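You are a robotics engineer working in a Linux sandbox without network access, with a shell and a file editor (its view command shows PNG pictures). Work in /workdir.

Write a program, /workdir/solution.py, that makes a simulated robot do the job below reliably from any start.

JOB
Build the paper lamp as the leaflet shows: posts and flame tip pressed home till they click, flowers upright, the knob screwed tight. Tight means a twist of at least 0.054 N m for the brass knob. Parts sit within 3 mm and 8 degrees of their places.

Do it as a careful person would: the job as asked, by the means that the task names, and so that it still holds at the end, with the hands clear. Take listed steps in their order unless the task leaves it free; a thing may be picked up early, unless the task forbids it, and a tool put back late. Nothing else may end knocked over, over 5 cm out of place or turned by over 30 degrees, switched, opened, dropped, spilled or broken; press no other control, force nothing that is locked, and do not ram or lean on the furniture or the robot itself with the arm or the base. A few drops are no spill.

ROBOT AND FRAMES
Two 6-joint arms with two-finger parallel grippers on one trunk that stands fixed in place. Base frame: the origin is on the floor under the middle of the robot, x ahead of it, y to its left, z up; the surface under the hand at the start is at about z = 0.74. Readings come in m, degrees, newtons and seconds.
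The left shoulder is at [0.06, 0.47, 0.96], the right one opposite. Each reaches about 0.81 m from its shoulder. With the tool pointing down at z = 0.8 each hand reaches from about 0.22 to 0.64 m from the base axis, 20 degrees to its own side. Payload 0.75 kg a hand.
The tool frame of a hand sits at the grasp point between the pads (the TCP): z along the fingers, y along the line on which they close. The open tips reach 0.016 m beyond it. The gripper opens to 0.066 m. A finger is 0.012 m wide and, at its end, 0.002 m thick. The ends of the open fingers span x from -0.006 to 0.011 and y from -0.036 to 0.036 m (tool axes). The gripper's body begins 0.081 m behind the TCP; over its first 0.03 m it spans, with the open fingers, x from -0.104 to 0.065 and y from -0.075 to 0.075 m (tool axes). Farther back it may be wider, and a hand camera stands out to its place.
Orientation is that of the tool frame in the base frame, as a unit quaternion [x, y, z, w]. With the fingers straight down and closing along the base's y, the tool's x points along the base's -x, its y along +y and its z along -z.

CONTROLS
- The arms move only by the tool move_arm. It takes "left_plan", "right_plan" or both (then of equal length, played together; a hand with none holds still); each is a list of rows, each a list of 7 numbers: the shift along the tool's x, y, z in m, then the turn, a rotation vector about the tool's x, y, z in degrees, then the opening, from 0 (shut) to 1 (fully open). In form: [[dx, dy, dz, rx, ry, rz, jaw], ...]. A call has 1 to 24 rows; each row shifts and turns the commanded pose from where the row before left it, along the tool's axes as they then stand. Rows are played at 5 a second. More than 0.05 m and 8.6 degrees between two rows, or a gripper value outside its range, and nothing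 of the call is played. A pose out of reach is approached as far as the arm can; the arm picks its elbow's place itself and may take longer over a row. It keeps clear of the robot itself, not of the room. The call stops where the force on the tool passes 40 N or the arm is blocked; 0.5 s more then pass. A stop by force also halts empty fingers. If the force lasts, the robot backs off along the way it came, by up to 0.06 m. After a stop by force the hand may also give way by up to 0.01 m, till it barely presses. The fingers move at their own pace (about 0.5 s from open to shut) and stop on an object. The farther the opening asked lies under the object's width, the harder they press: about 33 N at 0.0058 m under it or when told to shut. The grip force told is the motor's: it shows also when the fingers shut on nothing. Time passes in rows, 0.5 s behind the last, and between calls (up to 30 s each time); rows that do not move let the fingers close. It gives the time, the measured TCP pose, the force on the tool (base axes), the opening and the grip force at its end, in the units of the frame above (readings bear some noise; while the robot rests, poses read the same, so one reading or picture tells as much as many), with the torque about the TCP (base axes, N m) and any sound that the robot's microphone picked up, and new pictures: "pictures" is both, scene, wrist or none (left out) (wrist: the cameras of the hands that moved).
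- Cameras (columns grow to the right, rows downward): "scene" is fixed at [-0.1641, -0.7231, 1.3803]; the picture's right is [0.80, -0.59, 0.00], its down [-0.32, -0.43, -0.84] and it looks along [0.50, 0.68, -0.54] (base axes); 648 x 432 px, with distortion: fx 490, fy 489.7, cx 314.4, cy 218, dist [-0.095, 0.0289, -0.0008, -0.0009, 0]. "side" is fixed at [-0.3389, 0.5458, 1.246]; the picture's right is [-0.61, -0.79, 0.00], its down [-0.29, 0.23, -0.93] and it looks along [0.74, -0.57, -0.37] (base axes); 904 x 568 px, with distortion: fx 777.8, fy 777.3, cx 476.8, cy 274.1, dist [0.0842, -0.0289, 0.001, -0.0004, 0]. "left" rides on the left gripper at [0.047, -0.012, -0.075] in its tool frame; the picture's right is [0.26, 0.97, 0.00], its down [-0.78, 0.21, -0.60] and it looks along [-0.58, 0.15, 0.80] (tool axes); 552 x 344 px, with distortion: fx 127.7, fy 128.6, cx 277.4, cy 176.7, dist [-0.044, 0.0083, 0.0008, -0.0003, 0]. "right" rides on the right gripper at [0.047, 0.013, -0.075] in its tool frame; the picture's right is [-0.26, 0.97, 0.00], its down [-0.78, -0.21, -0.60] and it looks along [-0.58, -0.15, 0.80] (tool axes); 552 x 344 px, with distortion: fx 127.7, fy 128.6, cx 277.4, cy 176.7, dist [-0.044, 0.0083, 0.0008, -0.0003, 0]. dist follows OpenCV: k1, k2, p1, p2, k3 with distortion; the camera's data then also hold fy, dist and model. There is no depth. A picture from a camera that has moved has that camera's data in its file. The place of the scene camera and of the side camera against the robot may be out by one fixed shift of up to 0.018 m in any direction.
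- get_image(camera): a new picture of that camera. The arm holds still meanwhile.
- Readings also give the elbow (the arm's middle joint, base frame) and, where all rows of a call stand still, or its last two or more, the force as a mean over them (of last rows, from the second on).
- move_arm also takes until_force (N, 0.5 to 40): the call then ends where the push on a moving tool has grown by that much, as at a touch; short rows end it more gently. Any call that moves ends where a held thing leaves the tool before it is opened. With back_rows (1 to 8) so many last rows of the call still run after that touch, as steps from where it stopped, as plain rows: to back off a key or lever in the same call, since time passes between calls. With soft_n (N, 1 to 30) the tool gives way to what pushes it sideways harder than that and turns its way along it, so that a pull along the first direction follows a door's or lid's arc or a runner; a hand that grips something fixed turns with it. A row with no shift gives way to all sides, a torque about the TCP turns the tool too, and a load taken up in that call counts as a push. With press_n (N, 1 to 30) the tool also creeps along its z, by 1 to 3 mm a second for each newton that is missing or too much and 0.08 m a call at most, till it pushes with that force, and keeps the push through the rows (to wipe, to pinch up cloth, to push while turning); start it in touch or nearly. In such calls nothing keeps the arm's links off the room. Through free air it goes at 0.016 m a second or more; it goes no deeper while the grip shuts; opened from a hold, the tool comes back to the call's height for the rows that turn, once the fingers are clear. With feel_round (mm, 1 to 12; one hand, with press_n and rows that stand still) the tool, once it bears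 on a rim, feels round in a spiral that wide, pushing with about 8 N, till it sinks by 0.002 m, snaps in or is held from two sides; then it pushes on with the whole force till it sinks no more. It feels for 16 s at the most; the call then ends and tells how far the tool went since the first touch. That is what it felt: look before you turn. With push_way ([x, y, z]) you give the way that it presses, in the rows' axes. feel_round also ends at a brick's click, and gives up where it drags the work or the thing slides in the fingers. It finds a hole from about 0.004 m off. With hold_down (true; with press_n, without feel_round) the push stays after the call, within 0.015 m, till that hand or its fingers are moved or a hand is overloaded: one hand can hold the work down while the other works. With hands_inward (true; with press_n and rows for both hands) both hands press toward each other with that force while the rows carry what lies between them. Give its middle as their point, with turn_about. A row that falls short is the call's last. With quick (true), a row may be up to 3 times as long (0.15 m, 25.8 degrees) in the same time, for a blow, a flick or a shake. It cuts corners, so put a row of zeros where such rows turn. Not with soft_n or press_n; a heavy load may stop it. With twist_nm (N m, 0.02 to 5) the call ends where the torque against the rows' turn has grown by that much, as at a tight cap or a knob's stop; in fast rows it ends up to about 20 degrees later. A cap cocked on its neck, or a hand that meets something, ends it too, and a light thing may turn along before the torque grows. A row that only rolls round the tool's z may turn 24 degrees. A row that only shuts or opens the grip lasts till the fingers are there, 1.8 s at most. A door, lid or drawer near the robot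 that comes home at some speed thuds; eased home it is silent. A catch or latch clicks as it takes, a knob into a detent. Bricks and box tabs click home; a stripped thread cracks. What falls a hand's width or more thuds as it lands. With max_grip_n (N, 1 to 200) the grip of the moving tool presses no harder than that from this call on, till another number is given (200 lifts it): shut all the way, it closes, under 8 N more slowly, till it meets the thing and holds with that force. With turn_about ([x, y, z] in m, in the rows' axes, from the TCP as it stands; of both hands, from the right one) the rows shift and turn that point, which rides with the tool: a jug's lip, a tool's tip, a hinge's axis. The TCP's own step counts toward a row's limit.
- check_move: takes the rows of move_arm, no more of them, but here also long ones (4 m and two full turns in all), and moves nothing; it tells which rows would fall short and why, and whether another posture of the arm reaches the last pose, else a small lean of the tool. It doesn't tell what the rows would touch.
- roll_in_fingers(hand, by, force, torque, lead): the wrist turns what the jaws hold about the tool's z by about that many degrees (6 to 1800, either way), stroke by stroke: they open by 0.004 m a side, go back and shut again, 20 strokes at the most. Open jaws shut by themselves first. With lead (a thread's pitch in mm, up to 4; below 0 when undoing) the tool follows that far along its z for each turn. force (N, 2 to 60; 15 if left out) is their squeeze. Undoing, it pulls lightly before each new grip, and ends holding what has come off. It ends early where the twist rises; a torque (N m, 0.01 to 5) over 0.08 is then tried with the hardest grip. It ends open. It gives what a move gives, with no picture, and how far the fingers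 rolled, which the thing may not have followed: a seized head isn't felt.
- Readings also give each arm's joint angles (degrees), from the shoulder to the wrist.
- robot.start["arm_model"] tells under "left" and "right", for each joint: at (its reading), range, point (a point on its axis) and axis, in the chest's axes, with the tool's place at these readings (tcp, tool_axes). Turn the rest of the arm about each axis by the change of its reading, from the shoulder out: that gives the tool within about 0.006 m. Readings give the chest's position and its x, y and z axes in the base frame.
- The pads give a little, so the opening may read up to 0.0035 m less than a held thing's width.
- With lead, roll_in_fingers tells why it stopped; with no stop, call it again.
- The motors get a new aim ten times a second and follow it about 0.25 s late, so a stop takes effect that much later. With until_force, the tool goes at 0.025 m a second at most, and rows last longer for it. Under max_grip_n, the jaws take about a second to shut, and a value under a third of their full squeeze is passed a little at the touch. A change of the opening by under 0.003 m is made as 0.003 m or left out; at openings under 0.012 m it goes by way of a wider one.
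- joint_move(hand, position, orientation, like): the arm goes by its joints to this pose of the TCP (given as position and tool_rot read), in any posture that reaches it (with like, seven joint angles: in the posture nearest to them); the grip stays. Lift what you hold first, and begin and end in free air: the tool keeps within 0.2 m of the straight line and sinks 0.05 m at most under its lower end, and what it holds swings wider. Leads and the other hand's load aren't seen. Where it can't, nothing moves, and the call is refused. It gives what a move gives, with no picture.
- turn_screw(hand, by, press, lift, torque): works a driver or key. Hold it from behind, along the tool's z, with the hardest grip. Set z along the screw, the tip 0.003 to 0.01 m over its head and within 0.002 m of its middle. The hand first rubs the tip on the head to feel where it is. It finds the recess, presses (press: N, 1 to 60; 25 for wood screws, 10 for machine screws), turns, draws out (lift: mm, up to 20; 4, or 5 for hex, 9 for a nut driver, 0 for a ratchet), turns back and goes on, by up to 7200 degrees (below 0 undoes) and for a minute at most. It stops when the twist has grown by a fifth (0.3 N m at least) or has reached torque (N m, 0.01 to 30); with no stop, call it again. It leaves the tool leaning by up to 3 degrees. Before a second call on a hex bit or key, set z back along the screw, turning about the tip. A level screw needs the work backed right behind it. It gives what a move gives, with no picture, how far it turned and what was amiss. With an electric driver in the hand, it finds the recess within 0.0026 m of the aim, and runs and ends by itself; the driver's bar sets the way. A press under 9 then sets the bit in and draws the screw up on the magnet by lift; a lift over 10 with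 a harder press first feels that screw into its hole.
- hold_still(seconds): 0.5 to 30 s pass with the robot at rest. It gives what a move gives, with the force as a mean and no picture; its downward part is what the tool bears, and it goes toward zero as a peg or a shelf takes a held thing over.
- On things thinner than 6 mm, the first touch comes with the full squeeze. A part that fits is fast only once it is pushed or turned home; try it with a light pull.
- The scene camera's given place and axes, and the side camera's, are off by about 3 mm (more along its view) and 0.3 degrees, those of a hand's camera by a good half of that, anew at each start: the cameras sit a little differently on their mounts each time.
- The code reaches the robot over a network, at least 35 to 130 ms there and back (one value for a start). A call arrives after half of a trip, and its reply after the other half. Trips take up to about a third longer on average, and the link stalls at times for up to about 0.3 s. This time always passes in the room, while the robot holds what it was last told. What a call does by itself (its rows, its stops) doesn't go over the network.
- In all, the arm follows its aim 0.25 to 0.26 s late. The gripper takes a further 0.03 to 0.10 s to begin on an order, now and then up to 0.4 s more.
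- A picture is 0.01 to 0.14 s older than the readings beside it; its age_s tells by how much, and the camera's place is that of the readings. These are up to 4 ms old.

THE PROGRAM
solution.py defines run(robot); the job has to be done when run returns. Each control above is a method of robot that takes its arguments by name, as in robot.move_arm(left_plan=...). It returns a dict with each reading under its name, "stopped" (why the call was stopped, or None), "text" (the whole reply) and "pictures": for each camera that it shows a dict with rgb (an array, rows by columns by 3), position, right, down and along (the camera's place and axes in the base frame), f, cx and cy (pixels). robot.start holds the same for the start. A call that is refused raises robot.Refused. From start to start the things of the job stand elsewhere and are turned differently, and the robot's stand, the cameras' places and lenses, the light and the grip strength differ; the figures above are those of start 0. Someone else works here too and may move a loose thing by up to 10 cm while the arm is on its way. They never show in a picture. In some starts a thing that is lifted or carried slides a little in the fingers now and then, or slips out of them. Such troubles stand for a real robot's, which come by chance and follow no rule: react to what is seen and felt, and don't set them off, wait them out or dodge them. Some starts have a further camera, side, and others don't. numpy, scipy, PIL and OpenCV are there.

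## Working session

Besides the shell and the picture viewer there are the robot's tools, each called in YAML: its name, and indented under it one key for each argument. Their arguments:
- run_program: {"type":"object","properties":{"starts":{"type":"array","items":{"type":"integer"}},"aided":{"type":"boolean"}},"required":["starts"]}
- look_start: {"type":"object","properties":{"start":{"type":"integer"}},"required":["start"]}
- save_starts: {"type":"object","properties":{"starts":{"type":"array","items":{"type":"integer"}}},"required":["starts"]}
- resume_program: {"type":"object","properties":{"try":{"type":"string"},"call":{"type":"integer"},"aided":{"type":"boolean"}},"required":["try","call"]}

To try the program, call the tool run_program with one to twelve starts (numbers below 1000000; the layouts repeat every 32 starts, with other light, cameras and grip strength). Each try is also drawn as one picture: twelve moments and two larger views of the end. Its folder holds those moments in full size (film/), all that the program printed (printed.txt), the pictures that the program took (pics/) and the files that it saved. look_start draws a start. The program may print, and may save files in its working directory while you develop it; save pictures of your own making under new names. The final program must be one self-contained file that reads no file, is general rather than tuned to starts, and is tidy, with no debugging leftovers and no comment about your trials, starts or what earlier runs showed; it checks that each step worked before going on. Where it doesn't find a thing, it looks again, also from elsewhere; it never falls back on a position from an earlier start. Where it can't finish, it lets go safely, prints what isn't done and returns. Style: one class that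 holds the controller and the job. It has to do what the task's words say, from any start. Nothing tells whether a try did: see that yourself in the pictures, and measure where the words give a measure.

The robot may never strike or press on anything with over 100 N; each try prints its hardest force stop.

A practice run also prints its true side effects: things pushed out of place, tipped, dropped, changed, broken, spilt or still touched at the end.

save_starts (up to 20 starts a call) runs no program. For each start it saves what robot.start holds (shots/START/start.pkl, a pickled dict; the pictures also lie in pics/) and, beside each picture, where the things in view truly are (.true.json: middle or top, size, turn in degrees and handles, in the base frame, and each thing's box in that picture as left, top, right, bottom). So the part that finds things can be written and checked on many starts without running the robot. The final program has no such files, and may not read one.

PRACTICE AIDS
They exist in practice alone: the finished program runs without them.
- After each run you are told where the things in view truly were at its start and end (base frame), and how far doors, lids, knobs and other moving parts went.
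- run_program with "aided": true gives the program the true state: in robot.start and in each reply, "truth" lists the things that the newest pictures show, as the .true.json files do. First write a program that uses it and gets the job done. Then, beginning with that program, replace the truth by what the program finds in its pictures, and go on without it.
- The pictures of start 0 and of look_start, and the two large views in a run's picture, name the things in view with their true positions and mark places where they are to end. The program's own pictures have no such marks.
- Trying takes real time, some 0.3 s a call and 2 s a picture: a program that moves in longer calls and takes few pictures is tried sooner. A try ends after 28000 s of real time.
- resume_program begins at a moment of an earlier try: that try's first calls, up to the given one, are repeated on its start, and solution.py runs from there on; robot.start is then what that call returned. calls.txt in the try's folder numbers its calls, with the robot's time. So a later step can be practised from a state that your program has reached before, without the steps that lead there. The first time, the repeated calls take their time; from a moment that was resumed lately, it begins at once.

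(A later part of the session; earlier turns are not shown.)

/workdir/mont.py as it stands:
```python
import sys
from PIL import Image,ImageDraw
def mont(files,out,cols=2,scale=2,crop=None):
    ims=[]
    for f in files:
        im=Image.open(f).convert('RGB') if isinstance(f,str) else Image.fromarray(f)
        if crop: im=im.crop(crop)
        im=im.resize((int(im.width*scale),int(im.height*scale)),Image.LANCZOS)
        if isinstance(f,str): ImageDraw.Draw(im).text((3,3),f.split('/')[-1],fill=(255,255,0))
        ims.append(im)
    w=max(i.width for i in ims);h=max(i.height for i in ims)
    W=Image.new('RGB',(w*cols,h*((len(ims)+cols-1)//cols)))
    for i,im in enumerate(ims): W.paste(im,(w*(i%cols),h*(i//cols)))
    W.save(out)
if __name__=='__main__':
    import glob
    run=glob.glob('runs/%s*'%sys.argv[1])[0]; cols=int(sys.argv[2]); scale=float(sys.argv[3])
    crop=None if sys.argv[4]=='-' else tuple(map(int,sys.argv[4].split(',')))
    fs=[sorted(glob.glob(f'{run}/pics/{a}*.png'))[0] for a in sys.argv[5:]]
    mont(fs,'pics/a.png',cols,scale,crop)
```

View /workdir/pics/a.png

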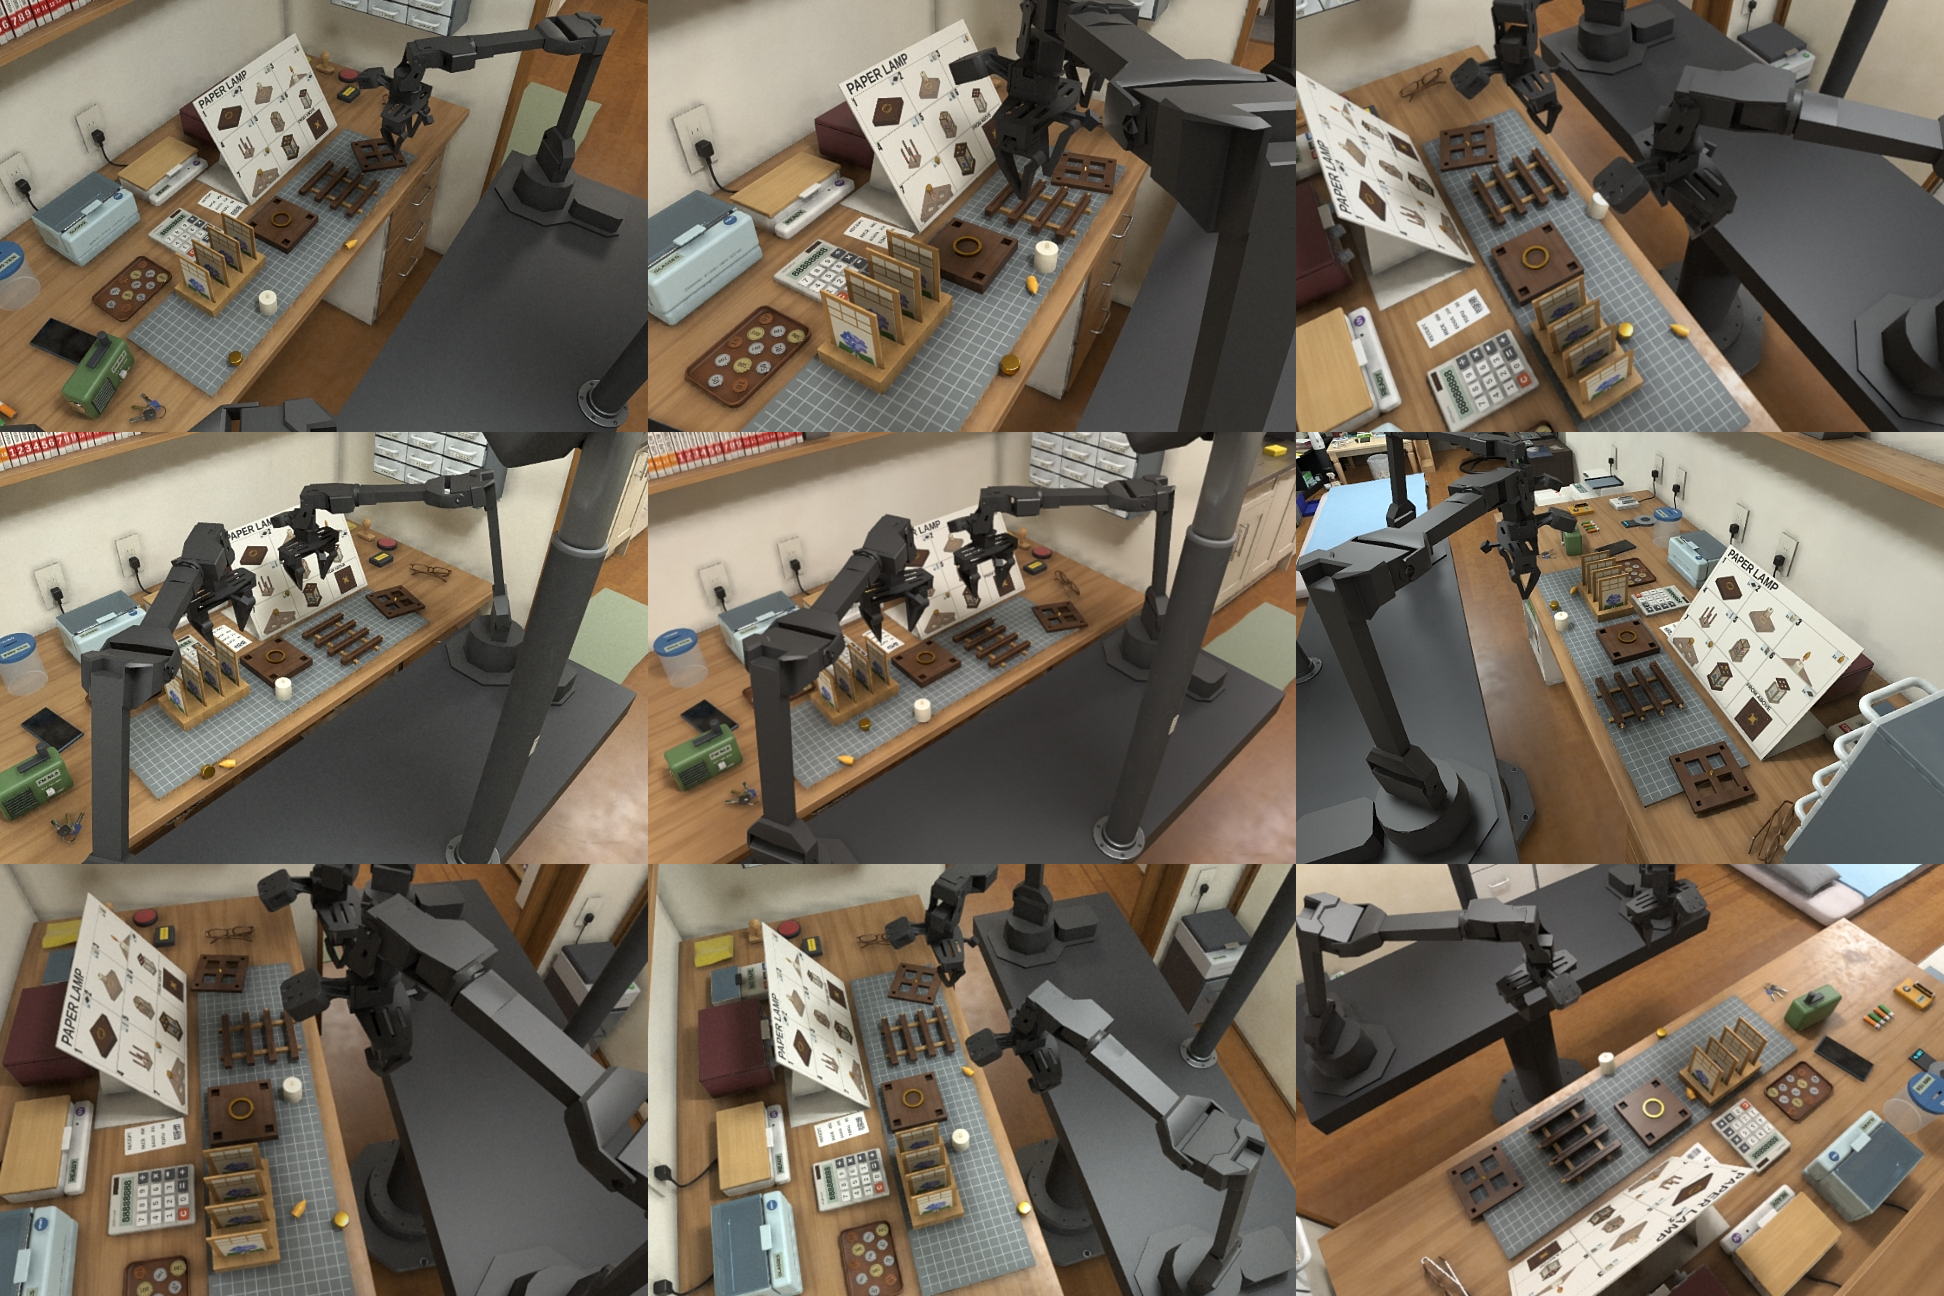

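```bash
cd /workdir; python3 mont.py 004 2 1.6 0,0,552,240 011 013 016 018 020 023
```

```text
(no output)
```

View /workdir/pics/a.png

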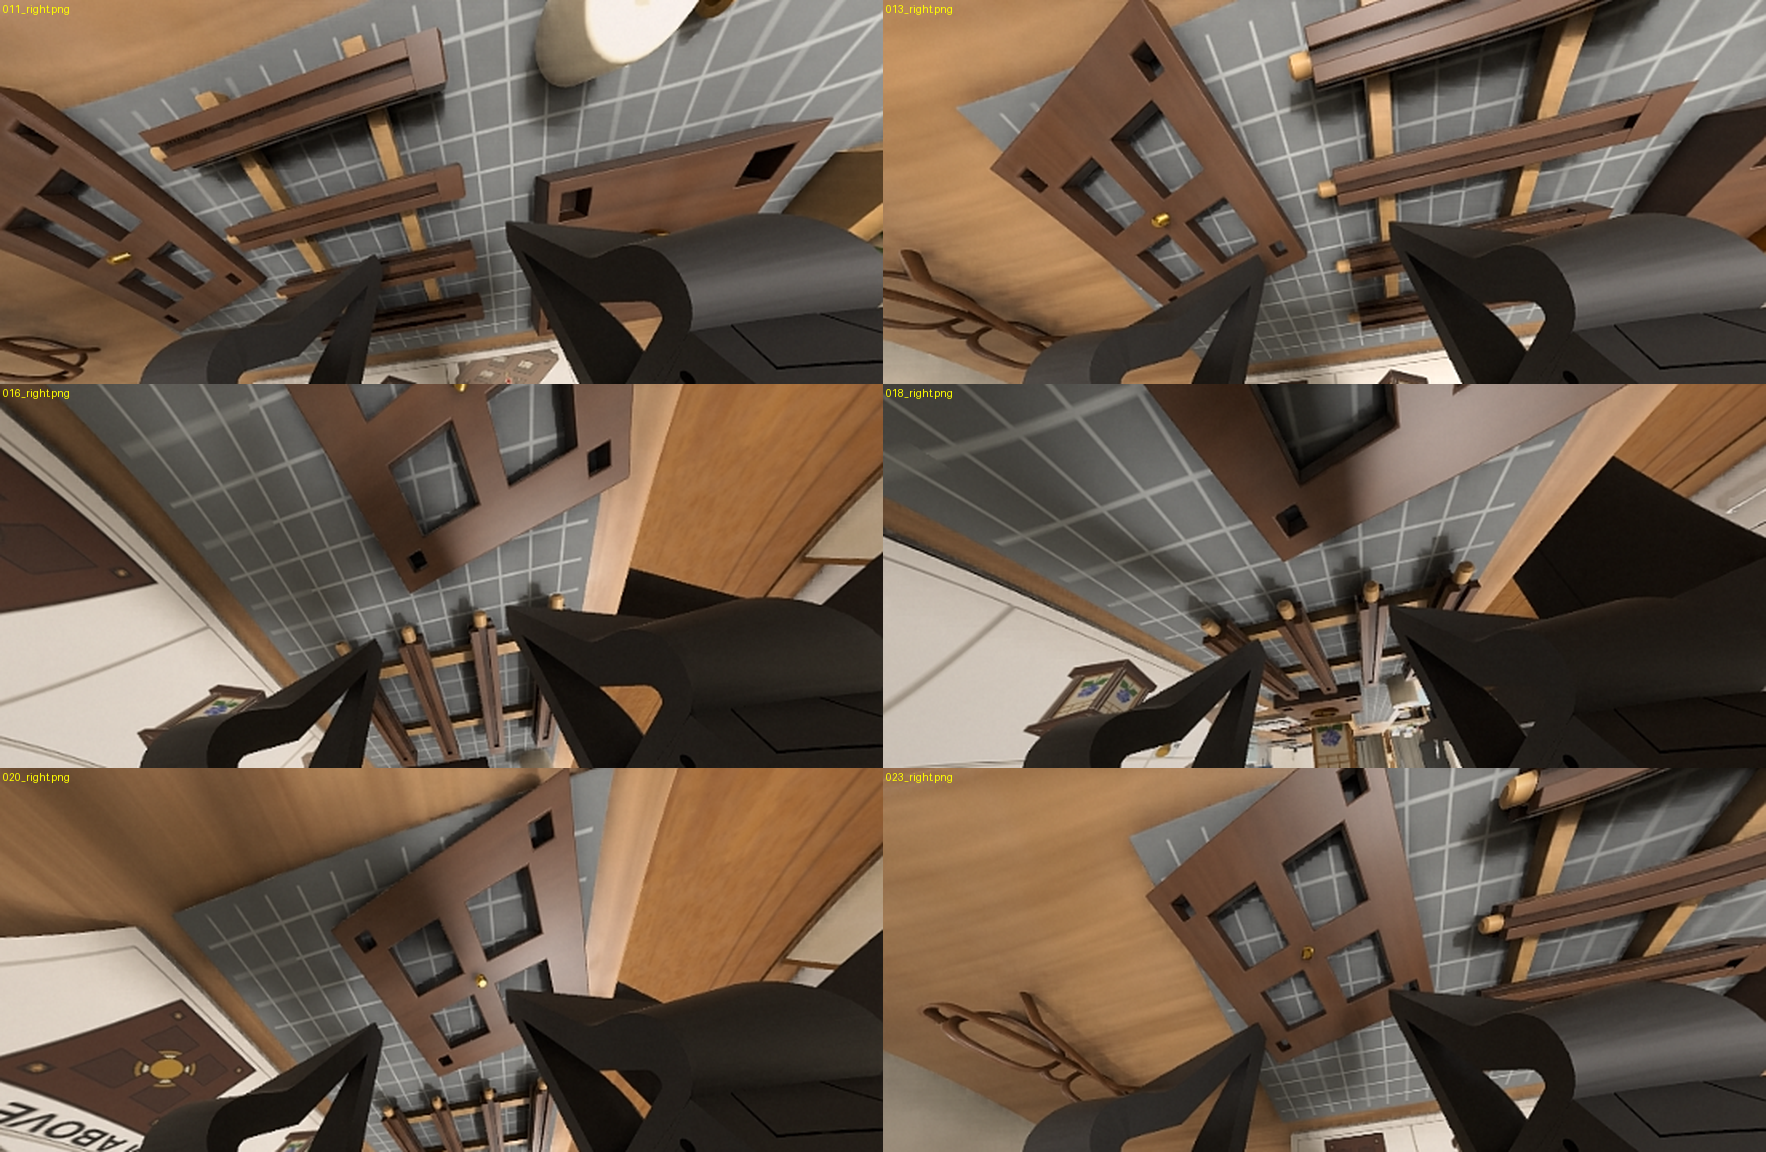

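```bash
cd /workdir; python3 -c "
from mont import *
from PIL import Image
import numpy as np
P='runs/004_start2/pics/'
a=[np.array(Image.open(P+f).crop(c)) for f,c in [('018_right.png',(190,100,390,200)),('013_right.png',(240,0,440,100)),('011_right.png',(100,10,300,110)),('016_right.png',(190,120,390,220))]]
mont(a,'pics/b.png',2,4)
"; python3 mont.py 004 2 1.4 0,0,552,240 030 032 039 041 046 048
```

```text
(no output)
```

View /workdir/pics/b.png

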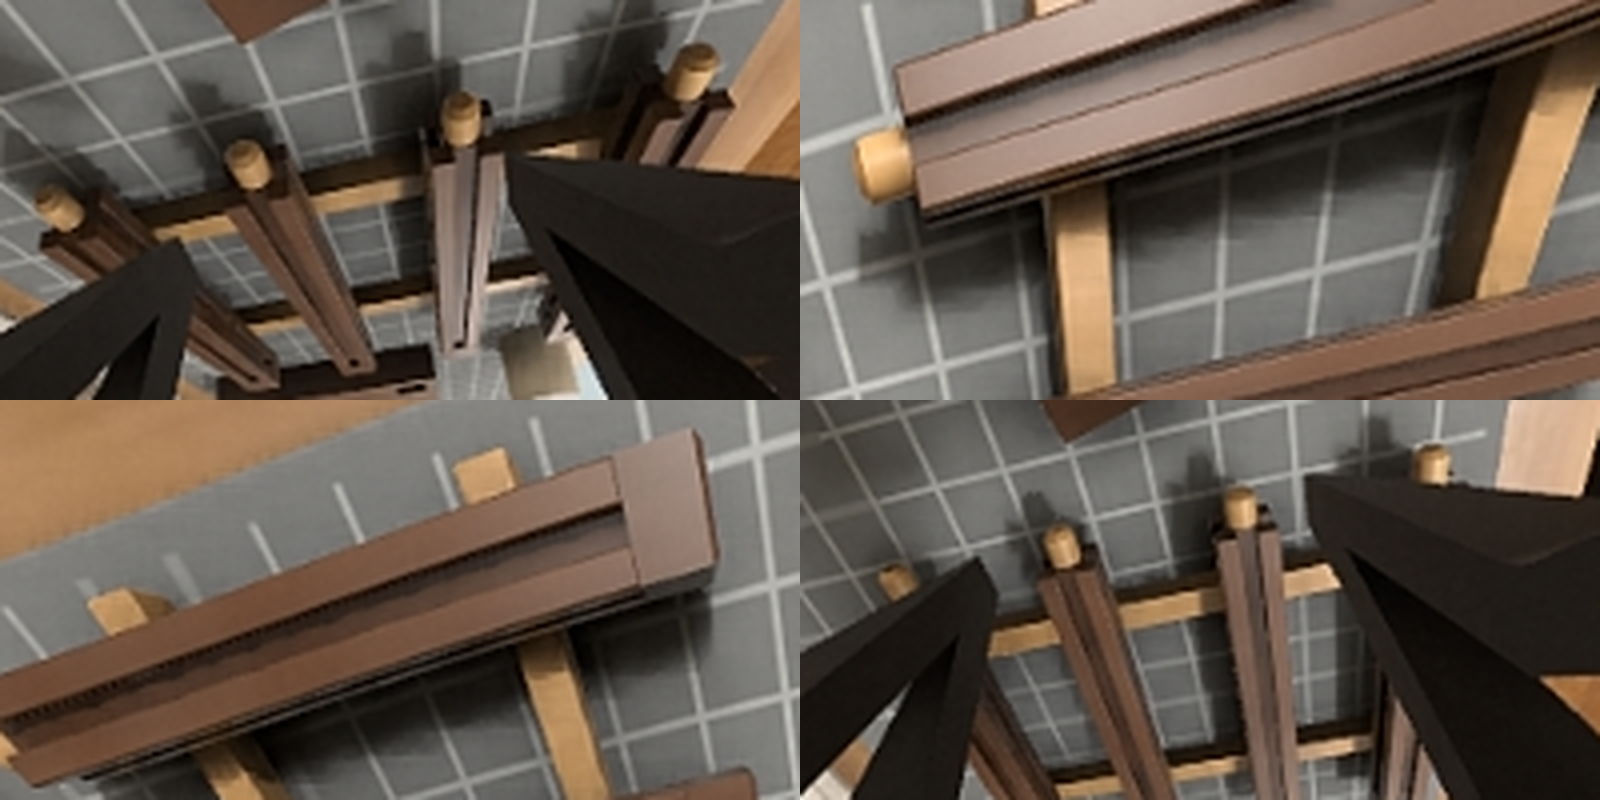

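View /workdir/pics/a.png

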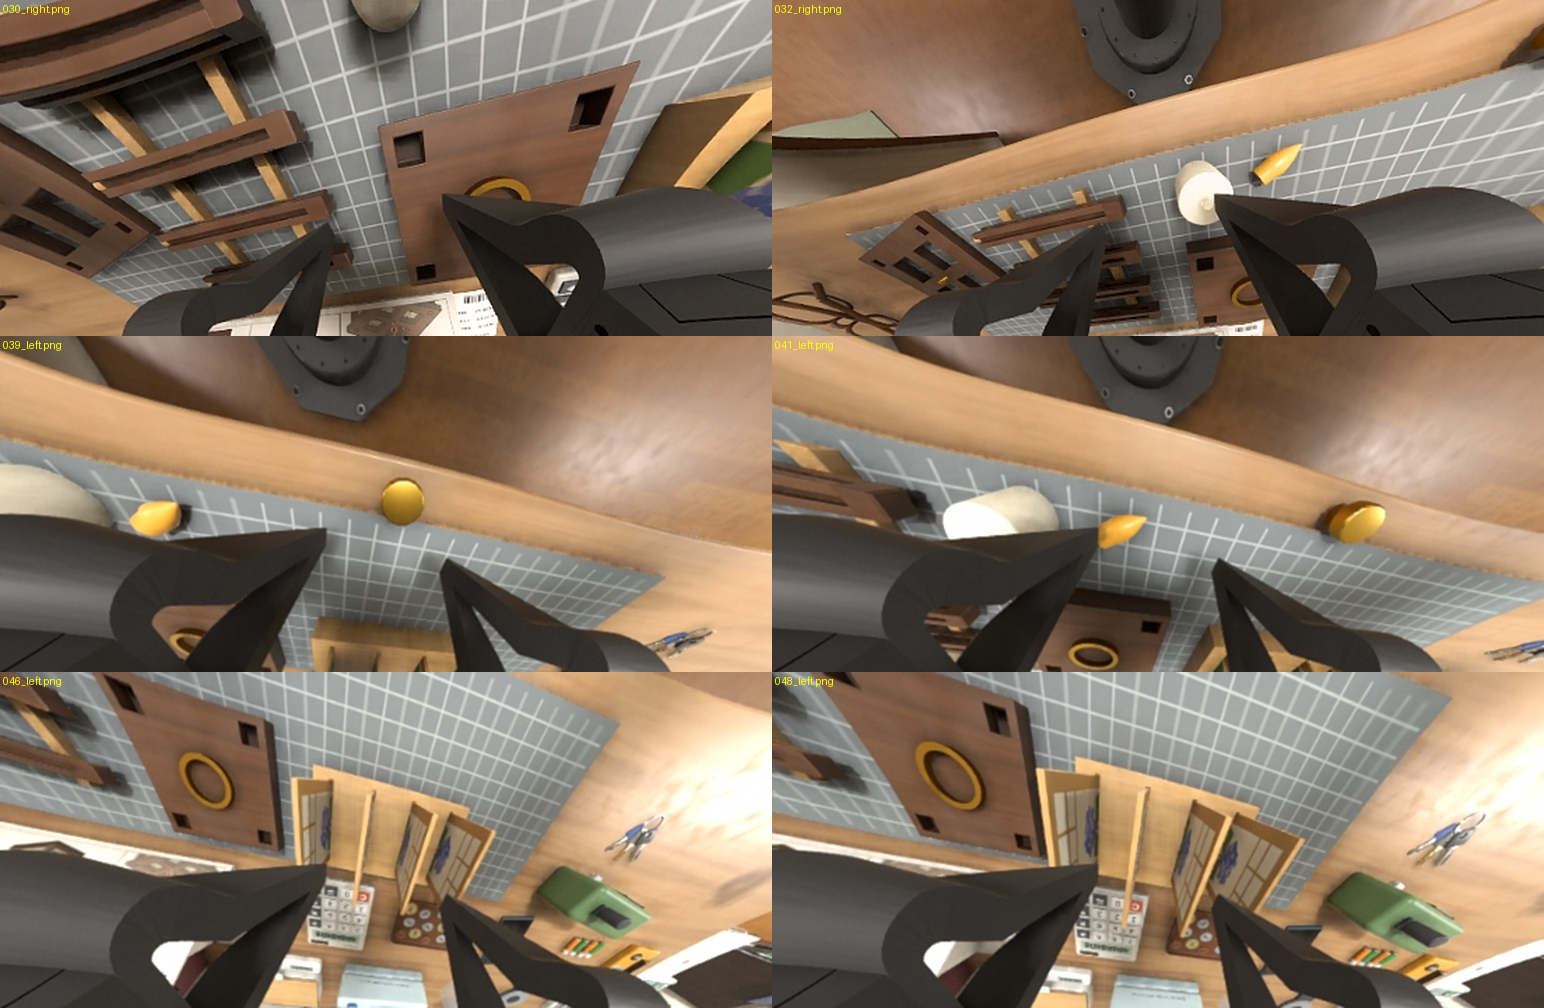

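```bash
mkdir -p /workdir/dev; cd /workdir; cat > dev/kin.py <<'E'
import numpy as np
from scipy.spatial.transform import Rotation as Ro
rad=np.radians; deg=np.degrees
UP,FORE,HAND=0.30585,0.3,0.1997
BEND=np.arctan2(0.05955,0.3)
SH={'left':np.array([0.06,0.47,0.96]),'right':np.array([0.06,-0.47,0.96])}
SG={'left':-1.,'right':1.}
def Rx(a): c,s=np.cos(a),np.sin(a); return np.array([[1,0,0],[0,c,-s],[0,s,c]])
def Ry(a): c,s=np.cos(a),np.sin(a); return np.array([[c,0,s],[0,1,0],[-s,0,c]])
def Rz(a): c,s=np.cos(a),np.sin(a); return np.array([[c,-s,0],[s,c,0],[0,0,1]])
def expm(v): return Ro.from_rotvec(v).as_matrix()
def logm(R): return Ro.from_matrix(R).as_rotvec()
def fk(h,q,full=False):
    s=SG[h]; R1=Rz(s*q[0]); o=SH[h]
    e=o+R1@Ry(q[1]+BEND)[:,2]*UP
    R3=R1@Ry(q[1]+q[2]); w=e+R3[:,2]*FORE
    R4=R3@Rz(s*q[3]); R5=R4@Ry(q[4]); R=R5@Rz(s*q[5]); p=w+R[:,2]*HAND
    if not full: return p,R
    ax=np.array([[0,0,s],R1[:,1],R1[:,1],s*R3[:,2],R4[:,1],s*R[:,2]])
    pt=np.array([o,o,e,w,w,w])
    return p,R,np.vstack([np.cross(ax,p-pt).T,ax.T]),e,w
def ik(h,p,R,near=None):
    s=SG[h]; w=p-R[:,2]*HAND-SH[h]; d=np.linalg.norm(w)
    if d>UP+FORE-1e-5: return None
    az=np.arctan2(w[1],w[0]); el=np.arctan2(np.hypot(w[0],w[1]),w[2])
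    a=np.arccos((UP**2+d*d-FORE**2)/(2*UP*d)); b=np.arccos((FORE**2+d*d-UP**2)/(2*FORE*d))
    q1=el-a-BEND; q2=el+b-q1
    M=(Rz(az)@Ry(q1+q2)).T@R
    q4=np.arccos(np.clip(M[2,2],-1,1)); q3=np.arctan2(M[1,2],M[0,2]); q5=np.arctan2(M[2,1],-M[2,0])
    wrap=lambda x:(x+np.pi)%(2*np.pi)-np.pi
    A=np.array([s*az,q1,q2,s*q3,q4,s*q5]); B=np.array([s*az,q1,q2,wrap(s*q3+np.pi),-q4,wrap(s*q5+np.pi)])
    if near is None: return A
    return A if np.abs(A-near)[3:].sum()<=np.abs(B-near)[3:].sum() else B
def qread(r,h): return rad(np.array(r[h+'_joint angles'])[[0,1,3,4,5,6]])
def pose(r,h): return np.array(r[h+'_position']),Ro.from_quat(r[h+'_tool_rot']).as_matrix()
DOWN=np.diag([-1.,1,-1])
def O(yaw=0,pitch=0,roll=0): return Rz(rad(yaw))@Ry(-rad(pitch))@DOWN@Rz(rad(roll))
E
cat > dev/t1.py <<'E'
import sys;sys.path.insert(0,'/workdir/dev')
from kin import *
import pickle
np.set_printoptions(precision=2,suppress=True,linewidth=200)
log=pickle.load(open('runs/004_start2/log.pkl','rb'))
for h,p,R,r,q in log:
    qq=qread(r,h); pm,Rm=pose(r,h); pf,Rf,J,_,_=fk(h,qq,True)
    qc=ik(h,p,R,qq); qm=ik(h,pm,Rm,qq)
    c=q['pictures'][h]; Rc=np.c_[c['right'],c['down'],c['along']]
    tau=J.T@np.r_[r[h+'_contact_force'],r[h+'_moment']]
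    print(h[0],(pf-pm)*1000,deg(logm(Rf@Rm.T)),'e',deg(qc-qm) if qc is not None else None,'tau',tau,'cam',Rm.T@(c['position']-pm)*1000)
print((Rm.T@Rc).round(4).tolist())
E
python3 dev/t1.py
cat > solution.py <<'E'
import sys;sys.path.insert(0,'/workdir/dev')
from kin import *
import pickle,time
np.set_printoptions(precision=2,suppress=True,linewidth=200)
def run(robot):
    st=robot.start
    B=np.array([t for t in st['truth'] if t['name']=='lamp base'][0]['centre']); B[2]=0
    cmd={h:pose(st,h) for h in('left','right')}
    log=[]
    def go(h,p,R,jaw=1,pic=True,step=0.03,**kw):
        p=np.array(p,float)
        p0,R0=cmd[h]
        assert ik(h,p,R) is not None
        rv=logm(R0.T@R)
        n=int(max(np.linalg.norm(p-p0)/step,np.degrees(np.linalg.norm(rv))/8))+1
        rows=[];Rc=R0
        for i in range(n):
            rows.append([*map(float,Rc.T@(p-p0)/n),*map(float,np.degrees(rv)/n),jaw]);Rc=Rc@expm(rv/n)
        r=robot.move_arm(**{h+'_plan':rows},**kw)
        cmd[h]=(p,R)
        if r['stopped']: print(r['text'])
        q=robot.get_image(camera=h) if pic else None
        log.append((h,p,R,r,q)); return r
    rng=np.random.default_rng(1)
    for h in('left','right'):
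        s=SG[h]
        for i in range(22):
            while True:
                p=B+[rng.uniform(-0.1,0.02),-s*rng.uniform(-0.05,0.3),rng.uniform(0.93,1.03) if h=='left' else rng.uniform(0.85,1.0)]
                R=O(s*rng.uniform(-20,80),rng.uniform(0,50),rng.uniform(-15,15))
                if np.linalg.norm(p-R[:,2]*HAND-SH[h])<0.59 and (p-R[:,2]*HAND)[1]*-s>-0.0: break
            go(h,p,R)
            if i%6==0:
                log.append((h,p,R,robot.hold_still(seconds=2),None))
                for k in range(4):
                    d=rng.normal(size=3);d*=0.002/np.linalg.norm(d)
                    for j in range(6):
                        p=p+d
                        if ik(h,p,R) is not None: go(h,p,R,pic=False)
        go(h,[0.3,-s*0.4,1.02],O())
    h='right'
    go(h,B+[-0.1,-0.04,0.9],O(20,35),jaw=0)
    go(h,B+[-0.1,-0.04,0.785],O(20,35),jaw=0)
    go(h,B+[-0.1,-0.04,0.77],O(20,35),jaw=0)
    for i in range(8):
        r=go(h,B+[-0.09+i*0.004,-0.04,0.77],O(20,35),jaw=0,pic=False)
        print(r[h+'_position'],r[h+'_contact_force'])
    go(h,B+[-0.1,-0.04,0.85],O(20,35),jaw=1)
    pickle.dump(log,open('log.pkl','wb'))
E
```

```text
l [0.2  0.08 0.1 ] [ 0.04  0.12 -0.07] e [ 0.13 -0.6   0.33 -0.29 -0.1   0.06] tau [ 0.04  0.1  -2.48 -0.05 -1.58 -0.02] cam [ 47.83 -11.96 -75.6 ]
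r [-0.13 -0.08 -0.36] [-0.02  0.18 -0.  ] e [ 0.17  0.4   0.55 -0.19 -0.31 -0.14] tau [-0.12 -1.3  -0.68 -0.16  0.23 -0.02] cam [ 46.71  10.17 -74.98]
r [ 0.33 -0.14 -0.09] [ 0.04  0.09 -0.08] e [ 0.14  0.36  0.73 -0.2  -0.44 -0.02] tau [ 0.03 -1.67 -1.37 -0.09 -0.18 -0.02] cam [ 46.39   9.96 -74.78]
r [ 0.3  -0.01  0.09] [ 0.03 -0.04  0.12] e [ 0.19  0.2   0.91 -0.3  -0.55 -0.13] tau [-0.08 -1.58 -1.16 -0.08 -0.07 -0.02] cam [ 46.48   9.98 -74.89]
r [-0.12  0.05 -0.36] [-0.01 -0.05  0.08] e [ 0.02  0.35 -0.16 -0.35 -0.02  0.16] tau [ 0.41  0.93  3.53  0.11  2.4  -0.01] cam [ 46.45  10.35 -74.55]
r [-0.33 -0.19 -0.22] [-0.07  0.05  0.14] e [-0.   -1.14  0.52 -0.54 -0.19 -0.02] tau [ 0.13  0.43 -2.98 -0.01 -1.99 -0.03] cam [ 47.06   9.67 -74.68]
r [ 0.06  0.15 -0.21] [-0.14  0.03  0.13] e [ 0.03 -0.97 -0.09 -0.52  0.17  0.18] tau [-0.56  1.38 -1.15 -0.09 -1.12  0.07] cam [ 46.34   9.74 -75.01]
r [ 0.23 -0.06  0.27] [ 0.   -0.12  0.  ] e [-0.16 -0.03  0.56  0.41 -0.5  -0.26] tau [-0.49 -0.51 -1.42  0.12 -0.47 -0.08] cam [ 46.09  10.33 -74.08]
r [ 0.09 -0.28  0.04] [-0.11 -0.03 -0.01] e [ 0.08 -0.79 -0.72 -1.36  0.63  0.5 ] tau [ 0.18  2.39  1.21  0.15 -0.24  0.05] cam [ 46.84   9.79 -75.17]
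r [ 0.1  -0.06  0.28] [-0.02  0.09  0.11] e [-0.06 -0.77 -0.42 -0.97  0.38  0.82] tau [ 0.19  1.84  1.04 -0.03 -0.15 -0.05] cam [ 46.42   9.74 -75.02]
r [-0.09  0.29 -0.28] [-0.01  0.01  0.08] e [ 0.11  0.72 -1.03 -0.6   0.72  0.43] tau [-0.11  0.55  2.98  0.03  2.05 -0.01] cam [ 46.43  10.39 -74.69]
r [0.11 0.03 0.07] [ 0.03 -0.01 -0.07] e None tau [-0.1   0.61  1.28  0.06  1.64  0.01] cam [ 46.73  10.29 -74.83]
r [0.24 0.05 0.08] [-0.07 -0.02 -0.02] e None tau [-0.29  2.39  2.02 -0.01  1.11 -0.02] cam [ 46.22  10.14 -75.73]
r [-0.44  0.18  0.2 ] [-0.    0.09  0.08] e [  1.15  11.56 -24.25  -0.22  11.74   1.34] tau [ 0.23 -0.31 -3.98  0.16 -3.05 -0.01] cam [ 46.88   9.49 -74.66]
r [ 0.17 -0.06  0.33] [-0.05  0.    0.07] e [  3.88   7.42 -11.05  -0.44   3.67   3.93] tau [ 0.16  0.05 -2.94  0.02 -2.16  0.02] cam [ 46.82  10.16 -74.95]
l [-0.41 -0.26 -0.2 ] [-0.04  0.01 -0.04] e [ 0.15  0.33 -0.14 -0.26 -0.61  0.39] tau [-0.07  0.39  2.67 -0.06  1.73 -0.01] cam [ 48.07 -12.25 -74.74]
l [-0.23 -0.04 -0.13] [ 0.01  0.08 -0.04] e [ 0.18  0.45  0.63 -0.14 -0.52  0.4 ] tau [-0.5  -1.19 -1.05 -0.3  -0.09 -0.08] cam [ 47.93 -12.   -75.1 ]
l [0.21 0.2  0.12] [0.02 0.02 0.03] e [-0.02  0.43 -0.45 -0.19  0.04  0.2 ] tau [0.06 0.78 3.11 0.12 1.75 0.04] cam [ 47.73 -12.25 -75.08]
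l [-0.36  0.17 -0.33] [ 0.02  0.08 -0.03] e [-0.08 -1.47 -0.1  -0.15  0.03  0.18] tau [ 0.19  2.11  1.02  0.18 -0.36  0.02] cam [ 47.91 -11.77 -75.5 ]
l [-0.37  0.35 -0.37] [ 0.11  0.06 -0.09] e [ 0.26  0.25 -0.27 -0.37 -0.18 -0.02] tau [-0.33  0.98  3.53 -0.18  2.16  0.02] cam [ 47.82 -12.22 -75.07]
l [ 0.08  0.14 -0.12] [-0.05 -0.02 -0.04] e [ 0.21  0.17  0.78 -0.26 -0.69  0.06] tau [-0.13 -1.51 -1.25 -0.12 -0.14  0.01] cam [ 47.8  -12.06 -75.32]
[[0.2571, -0.7752, -0.577], [0.9664, 0.2083, 0.151], [0.0032, -0.5963, 0.8027]]
```

run_program:
  starts: [14,19]
  aided: true

```text
start 14: the program ran to its end; ended at 279 s after 308 calls; force stops 0; side effects: none; picture: runs/005_start14/film.png
truly, at the start (base frame, m): battery candle middle [0.31, 0.079, 0.773], turned 41.0 degrees; paper pane middle [0.435, 0.135, 0.815], turned 0.0 degrees; paper pane middle [0.435, 0.183, 0.815], turned 0.0 degrees; paper pane middle [0.435, 0.231, 0.815], turned 0.0 degrees; paper pane middle [0.435, 0.279, 0.815], turned 0.0 degrees; lattice lid middle [0.429, -0.436, 0.758], turned 9.0 degrees; flame tip middle [0.339, 0.252, 0.757], turned -89.0 degrees; grooved post middle [0.295, -0.189, 0.766], turned -149.0 degrees; grooved post middle [0.343, -0.189, 0.766], turned -149.0 degrees; grooved post middle [0.391, -0.189, 0.766], turned -149.0 degrees; grooved post middle [0.439, -0.189, 0.766], turned -149.0 degrees; brass knob middle [0.317, 0.0, 0.759], turned 122.0 degrees; wind-up radio crank middle [0.44, 0.553, 0.839], turned to -0.0 degrees (shut 0.0, open 360.0); lamp base middle [0.42, 0.0, 0.762], turned -90.0 degrees; fifty yen coin middle [0.555, 0.348, 0.745], turned -31.0 degrees; fifty yen coin middle [0.561, 0.312, 0.745], turned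 141.0 degrees
truly, at the end (base frame, m): battery candle middle [0.31, 0.079, 0.773], turned 41.0 degrees; paper pane middle [0.435, 0.135, 0.815], turned 0.0 degrees; paper pane middle [0.435, 0.183, 0.815], turned 0.0 degrees; paper pane middle [0.435, 0.231, 0.815], turned 0.0 degrees; paper pane middle [0.435, 0.279, 0.815], turned 0.0 degrees; lattice lid middle [0.429, -0.436, 0.758], turned 9.0 degrees; flame tip middle [0.343, 0.252, 0.757], turned -11.0 degrees; grooved post middle [0.295, -0.189, 0.766], turned -152.0 degrees; grooved post middle [0.343, -0.189, 0.766], turned -152.0 degrees; grooved post middle [0.391, -0.189, 0.766], turned -152.0 degrees; grooved post middle [0.439, -0.189, 0.766], turned -152.0 degrees; brass knob middle [0.316, 0.006, 0.759], turned 122.0 degrees; lamp base middle [0.43, -0.002, 0.762], turned -86.0 degrees; grey craft board middle [0.385, 0.0, 0.758], turned -90.0 degrees; wind-up radio crank middle [0.44, 0.553, 0.839], turned to -0.0 degrees (shut 0.0, open 360.0); calculator plus button middle [0.541, 0.109, 0.756], slid to -0.0 (shut 0.0, open 0.002)
truly, parts that move: wind-up radio crank turns from 0 (shut) to 360 (open) degrees: -0 at the start, -0 to -0 on the way, -0 at the end; calculator clear button slides from 0 (shut) to 2 (open) mm: -0 at the start, -0 to -0 on the way, -0 at the end; calculator plus button slides from 0 (shut) to 2 (open) mm: -0 at the start, -0 to -0 on the way, -0 at the end; calculator equals button slides from 0 (shut) to 2 (open) mm: -0 at the start, -0 to -0 on the way, -0 at the end; calculator zero button slides from 0 (shut) to 2 (open) mm: -0 at the start, -0 to -0 on the way, -0 at the end; calculator one button slides from 0 (shut) to 2 (open) mm: -0 at the start, -0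 to -0 on the way, -0 at the end; spares drawer slides from 0 (shut) to 95 (open) mm: 0 at the start, 0 to 0 on the way, 0 at the end; washers drawer slides from 0 (shut) to 95 (open) mm: 0 at the start, 0 to 0 on the way, 0 at the end
[0.33, -0.0422, 0.7743] [-2.5, -7.0, 3.4]
[0.3333, -0.0414, 0.7743] [-3.2, -7.8, 4.0]
[0.337, -0.042, 0.7741] [-3.6, -7.4, 4.2]
[0.3407, -0.0415, 0.7738] [-3.4, -6.7, 3.9]
[0.3458, -0.0423, 0.7733] [-3.6, -7.5, 3.8]
[0.3481, -0.0407, 0.7734] [-4.3, -5.9, 3.0]
[0.3484, -0.0387, 0.7733] [-5.4, -6.9, 4.4]
[0.3485, -0.0363, 0.7733] [-7.4, -7.4, 4.9]

start 19: the program ran to its end; ended at 282 s after 308 calls; force stops 0; side effects: none; picture: runs/005_start19/film.png
truly, at the start (base frame, m): battery candle middle [0.284, 0.119, 0.773], turned -171.0 degrees; paper pane middle [0.435, 0.035, 0.815], turned 0.0 degrees; paper pane middle [0.435, 0.083, 0.815], turned 0.0 degrees; paper pane middle [0.435, 0.131, 0.815], turned 0.0 degrees; paper pane middle [0.435, 0.179, 0.815], turned 0.0 degrees; lattice lid middle [0.358, -0.533, 0.758], turned 151.0 degrees; flame tip middle [0.418, 0.245, 0.757], turned 54.0 degrees; grooved post middle [0.295, -0.289, 0.766], turned -139.0 degrees; grooved post middle [0.343, -0.289, 0.766], turned -139.0 degrees; grooved post middle [0.391, -0.289, 0.766], turned -139.0 degrees; grooved post middle [0.439, -0.289, 0.766], turned -139.0 degrees; brass knob middle [0.313, 0.248, 0.759], turned 162.0 degrees; lamp base middle [0.42, -0.1, 0.762], turned -90.0 degrees; grey craft board middle [0.385, -0.1, 0.758], turned -90.0 degrees; calculator equals button middle [0.541, 0.036, 0.756], slid to -0.0 (shut 0.0, open 0.002); calculator minus button middle [0.566, 0.009, 0.756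], slid to -0.0 (shut 0.0, open 0.002)
truly, at the end (base frame, m): battery candle middle [0.284, 0.119, 0.773], turned -171.0 degrees; paper pane middle [0.435, 0.035, 0.815], turned 0.0 degrees; paper pane middle [0.435, 0.083, 0.815], turned 0.0 degrees; paper pane middle [0.435, 0.131, 0.815], turned 0.0 degrees; paper pane middle [0.435, 0.179, 0.815], turned 0.0 degrees; lattice lid middle [0.358, -0.533, 0.758], turned 151.0 degrees; flame tip middle [0.415, 0.248, 0.757], turned 132.0 degrees; grooved post middle [0.295, -0.29, 0.766], turned -142.0 degrees; grooved post middle [0.343, -0.29, 0.766], turned -142.0 degrees; grooved post middle [0.391, -0.29, 0.766], turned -142.0 degrees; grooved post middle [0.439, -0.29, 0.766], turned -142.0 degrees; brass knob middle [0.313, 0.248, 0.759], turned 162.0 degrees; lamp base middle [0.425, -0.103, 0.762], turned -87.0 degrees; grey craft board middle [0.385, -0.1, 0.758], turned -90.0 degrees; wind-up radio crank middle [0.461, 0.48, 0.839], turned to -0.0 degrees (shut 0.0, open 360.0); calculator plus button middle [0.541, 0.009, 0.756], slid to -0.0 (shut 0.0, open 0.002)
truly, parts that move: calculator equals button slides from 0 (shut) to 2 (open) mm: -0 at the start, -0 to -0 on the way, -0 at the end; calculator minus button slides from 0 (shut) to 2 (open) mm: -0 at the start, -0 to -0 on the way, -0 at the end; calculator clear button slides from 0 (shut) to 2 (open) mm: -0 at the start, -0 to -0 on the way, -0 at the end; calculator zero button slides from 0 (shut) to 2 (open) mm: -0 at the start, -0 to -0 on the way, -0 at the end; calculator one button slides from 0 (shut) to 2 (open) mm: -0 at the start, -0 to -0 on the way, -0 at the end; calculator plus button slides from 0 (shut) to 2 (open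) mm: -0 at the start, -0 to -0 on the way, -0 at the end; wind-up radio crank turns from 0 (shut) to 360 (open) degrees: -0 at the start, -0 to -0 on the way, -0 at the end; wind-up radio mode switch slides from 0 (shut) to 16 (open) mm: 0 at the start, 0 to 0 on the way, 0 at the end
[0.329, -0.1408, 0.7712] [-4.6, -6.4, 4.8]
[0.3325, -0.14, 0.7714] [-3.4, -5.7, 4.5]
[0.3362, -0.1399, 0.7717] [-4.6, -6.8, 3.9]
[0.3406, -0.1401, 0.7719] [-5.0, -6.6, 3.3]
[0.3447, -0.1401, 0.7721] [-5.0, -6.8, 4.3]
[0.3491, -0.1403, 0.7711] [-4.9, -5.6, 4.0]
[0.3521, -0.1401, 0.7706] [-4.8, -5.6, 2.6]
[0.3565, -0.1402, 0.7715] [-4.8, -5.9, 4.5]
```

```bash
cd /workdir; ls -l --time-style=full-iso runs/005_start*/pics/000_left.png runs/005_start*/log.pkl runs/005_start*/film.png; python3 -c "import matplotlib" ; cat > dev/plot.py <<'E'
import numpy as np,cv2
def panel(series,w=600,h=260,title='',lines=False,ylim=None):
    im=np.full((h,w,3),255,np.uint8)
    X=np.concatenate([s[0] for s in series]);Y=np.concatenate([s[1] for s in series])
    x0,x1=X.min(),X.max()+1e-9;y0,y1=(Y.min(),Y.max()+1e-9) if ylim is None else ylim
    cols=[(220,0,0),(0,0,220),(0,150,0),(200,120,0),(150,0,150),(0,150,150)]
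    f=lambda x,y:(int(45+(x-x0)/(x1-x0)*(w-55)),int(h-20-(y-y0)/(y1-y0)*(h-35)))
    for t in np.linspace(y0,y1,5):
        cv2.line(im,f(x0,t),f(x1,t),(225,225,225));cv2.putText(im,'%.2f'%t,(0,f(x0,t)[1]+4),0,0.38,(0,0,0))
    for t in np.linspace(x0,x1,5): cv2.putText(im,'%.2f'%t,(f(t,y0)[0]-25,h-4),0,0.38,(0,0,0))
    if y0<0<y1: cv2.line(im,f(x0,0),f(x1,0),(120,120,120))
    for k,s in enumerate(series):
        P=[f(a,b) for a,b in zip(s[0],s[1])]
        for p in P: cv2.circle(im,p,2,cols[k%6],-1)
        if lines: cv2.polylines(im,[np.array(P)],False,cols[k%6])
    cv2.putText(im,title,(60,12),0,0.45,(0,0,0));return im
def grid(ps,cols,out='pics/a.png'):
    while len(ps)%cols: ps.append(np.full_like(ps[0],255))
    cv2.imwrite(out,np.vstack([np.hstack(ps[i:i+cols]) for i in range(0,len(ps),cols)])[...,::-1])
E
cat > dev/t2.py <<'E'
import sys;sys.path.insert(0,'/workdir/dev')
from kin import *
from plot import *
import pickle
np.set_printoptions(precision=2,suppress=True,linewidth=200)
ps=[]
D={}
for run in ['005_start14','005_start19']:
  log=pickle.load(open(f'runs/{run}/log.pkl','rb'))
  for hh in ('left','right'):
    rows=[];prev=None
    for h,p,R,r,q in log[:-12]:
        if h!=hh: continue
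        qq=qread(r,h); pm,Rm=pose(r,h)
        qc=ik(h,p,R,qq); qm=ik(h,pm,Rm,qq)
        if qc is None or qm is None: continue
        _,_,J,e,w=fk(h,qq,True)
        tau=J.T@np.r_[r[h+'_contact_force'],r[h+'_moment']]
        if prev is not None: rows.append(np.r_[deg(qc-qm),deg(qm-prev),tau,deg(qm),J[2]])
        prev=qm
    D[run,hh]=np.array(rows)
for j in range(6):
    ps.append(panel([(np.tanh(A[:,6+j]/3),np.clip(A[:,j],-2,2)) for A in D.values()],title=f'j{j} e vs tanh(step/3)',w=450,h=220))
    ps.append(panel([(np.clip(A[:,j],-2,2),A[:,12+j]) for A in D.values()],title=f'j{j} tau vs e',w=450,h=220))
    ps.append(panel([(A[:,24+j] if j in(1,2,4) else A[:,18+j],np.clip(A[:,j],-2,2)) for A in D.values()],title=f'j{j} e vs lever',w=450,h=220))
grid(ps,3)
E
python3 dev/t2.py
```

```text
-rw-r--r-- 1 agent agent  1517071 1970-01-01 00:00:00.000000000 +0000 runs/005_start14/film.png
-rw-r--r-- 1 agent agent 29762557 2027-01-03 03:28:24.262168680 +0000 runs/005_start14/log.pkl
-rw-r--r-- 1 agent agent   329634 1970-01-01 00:00:00.000000000 +0000 runs/005_start14/pics/000_left.png
-rw-r--r-- 1 agent agent  1606281 1970-01-01 00:00:00.000000000 +0000 runs/005_start19/film.png
-rw-r--r-- 1 agent agent 29757919 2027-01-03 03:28:25.106168710 +0000 runs/005_start19/log.pkl
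-rw-r--r-- 1 agent agent   287454 1970-01-01 00:00:00.000000000 +0000 runs/005_start19/pics/000_left.pngTraceback (most recent call last):
  File "<string>", line 1, in <module>
    import matplotlib
ModuleNotFoundError: No module named 'matplotlib'
```

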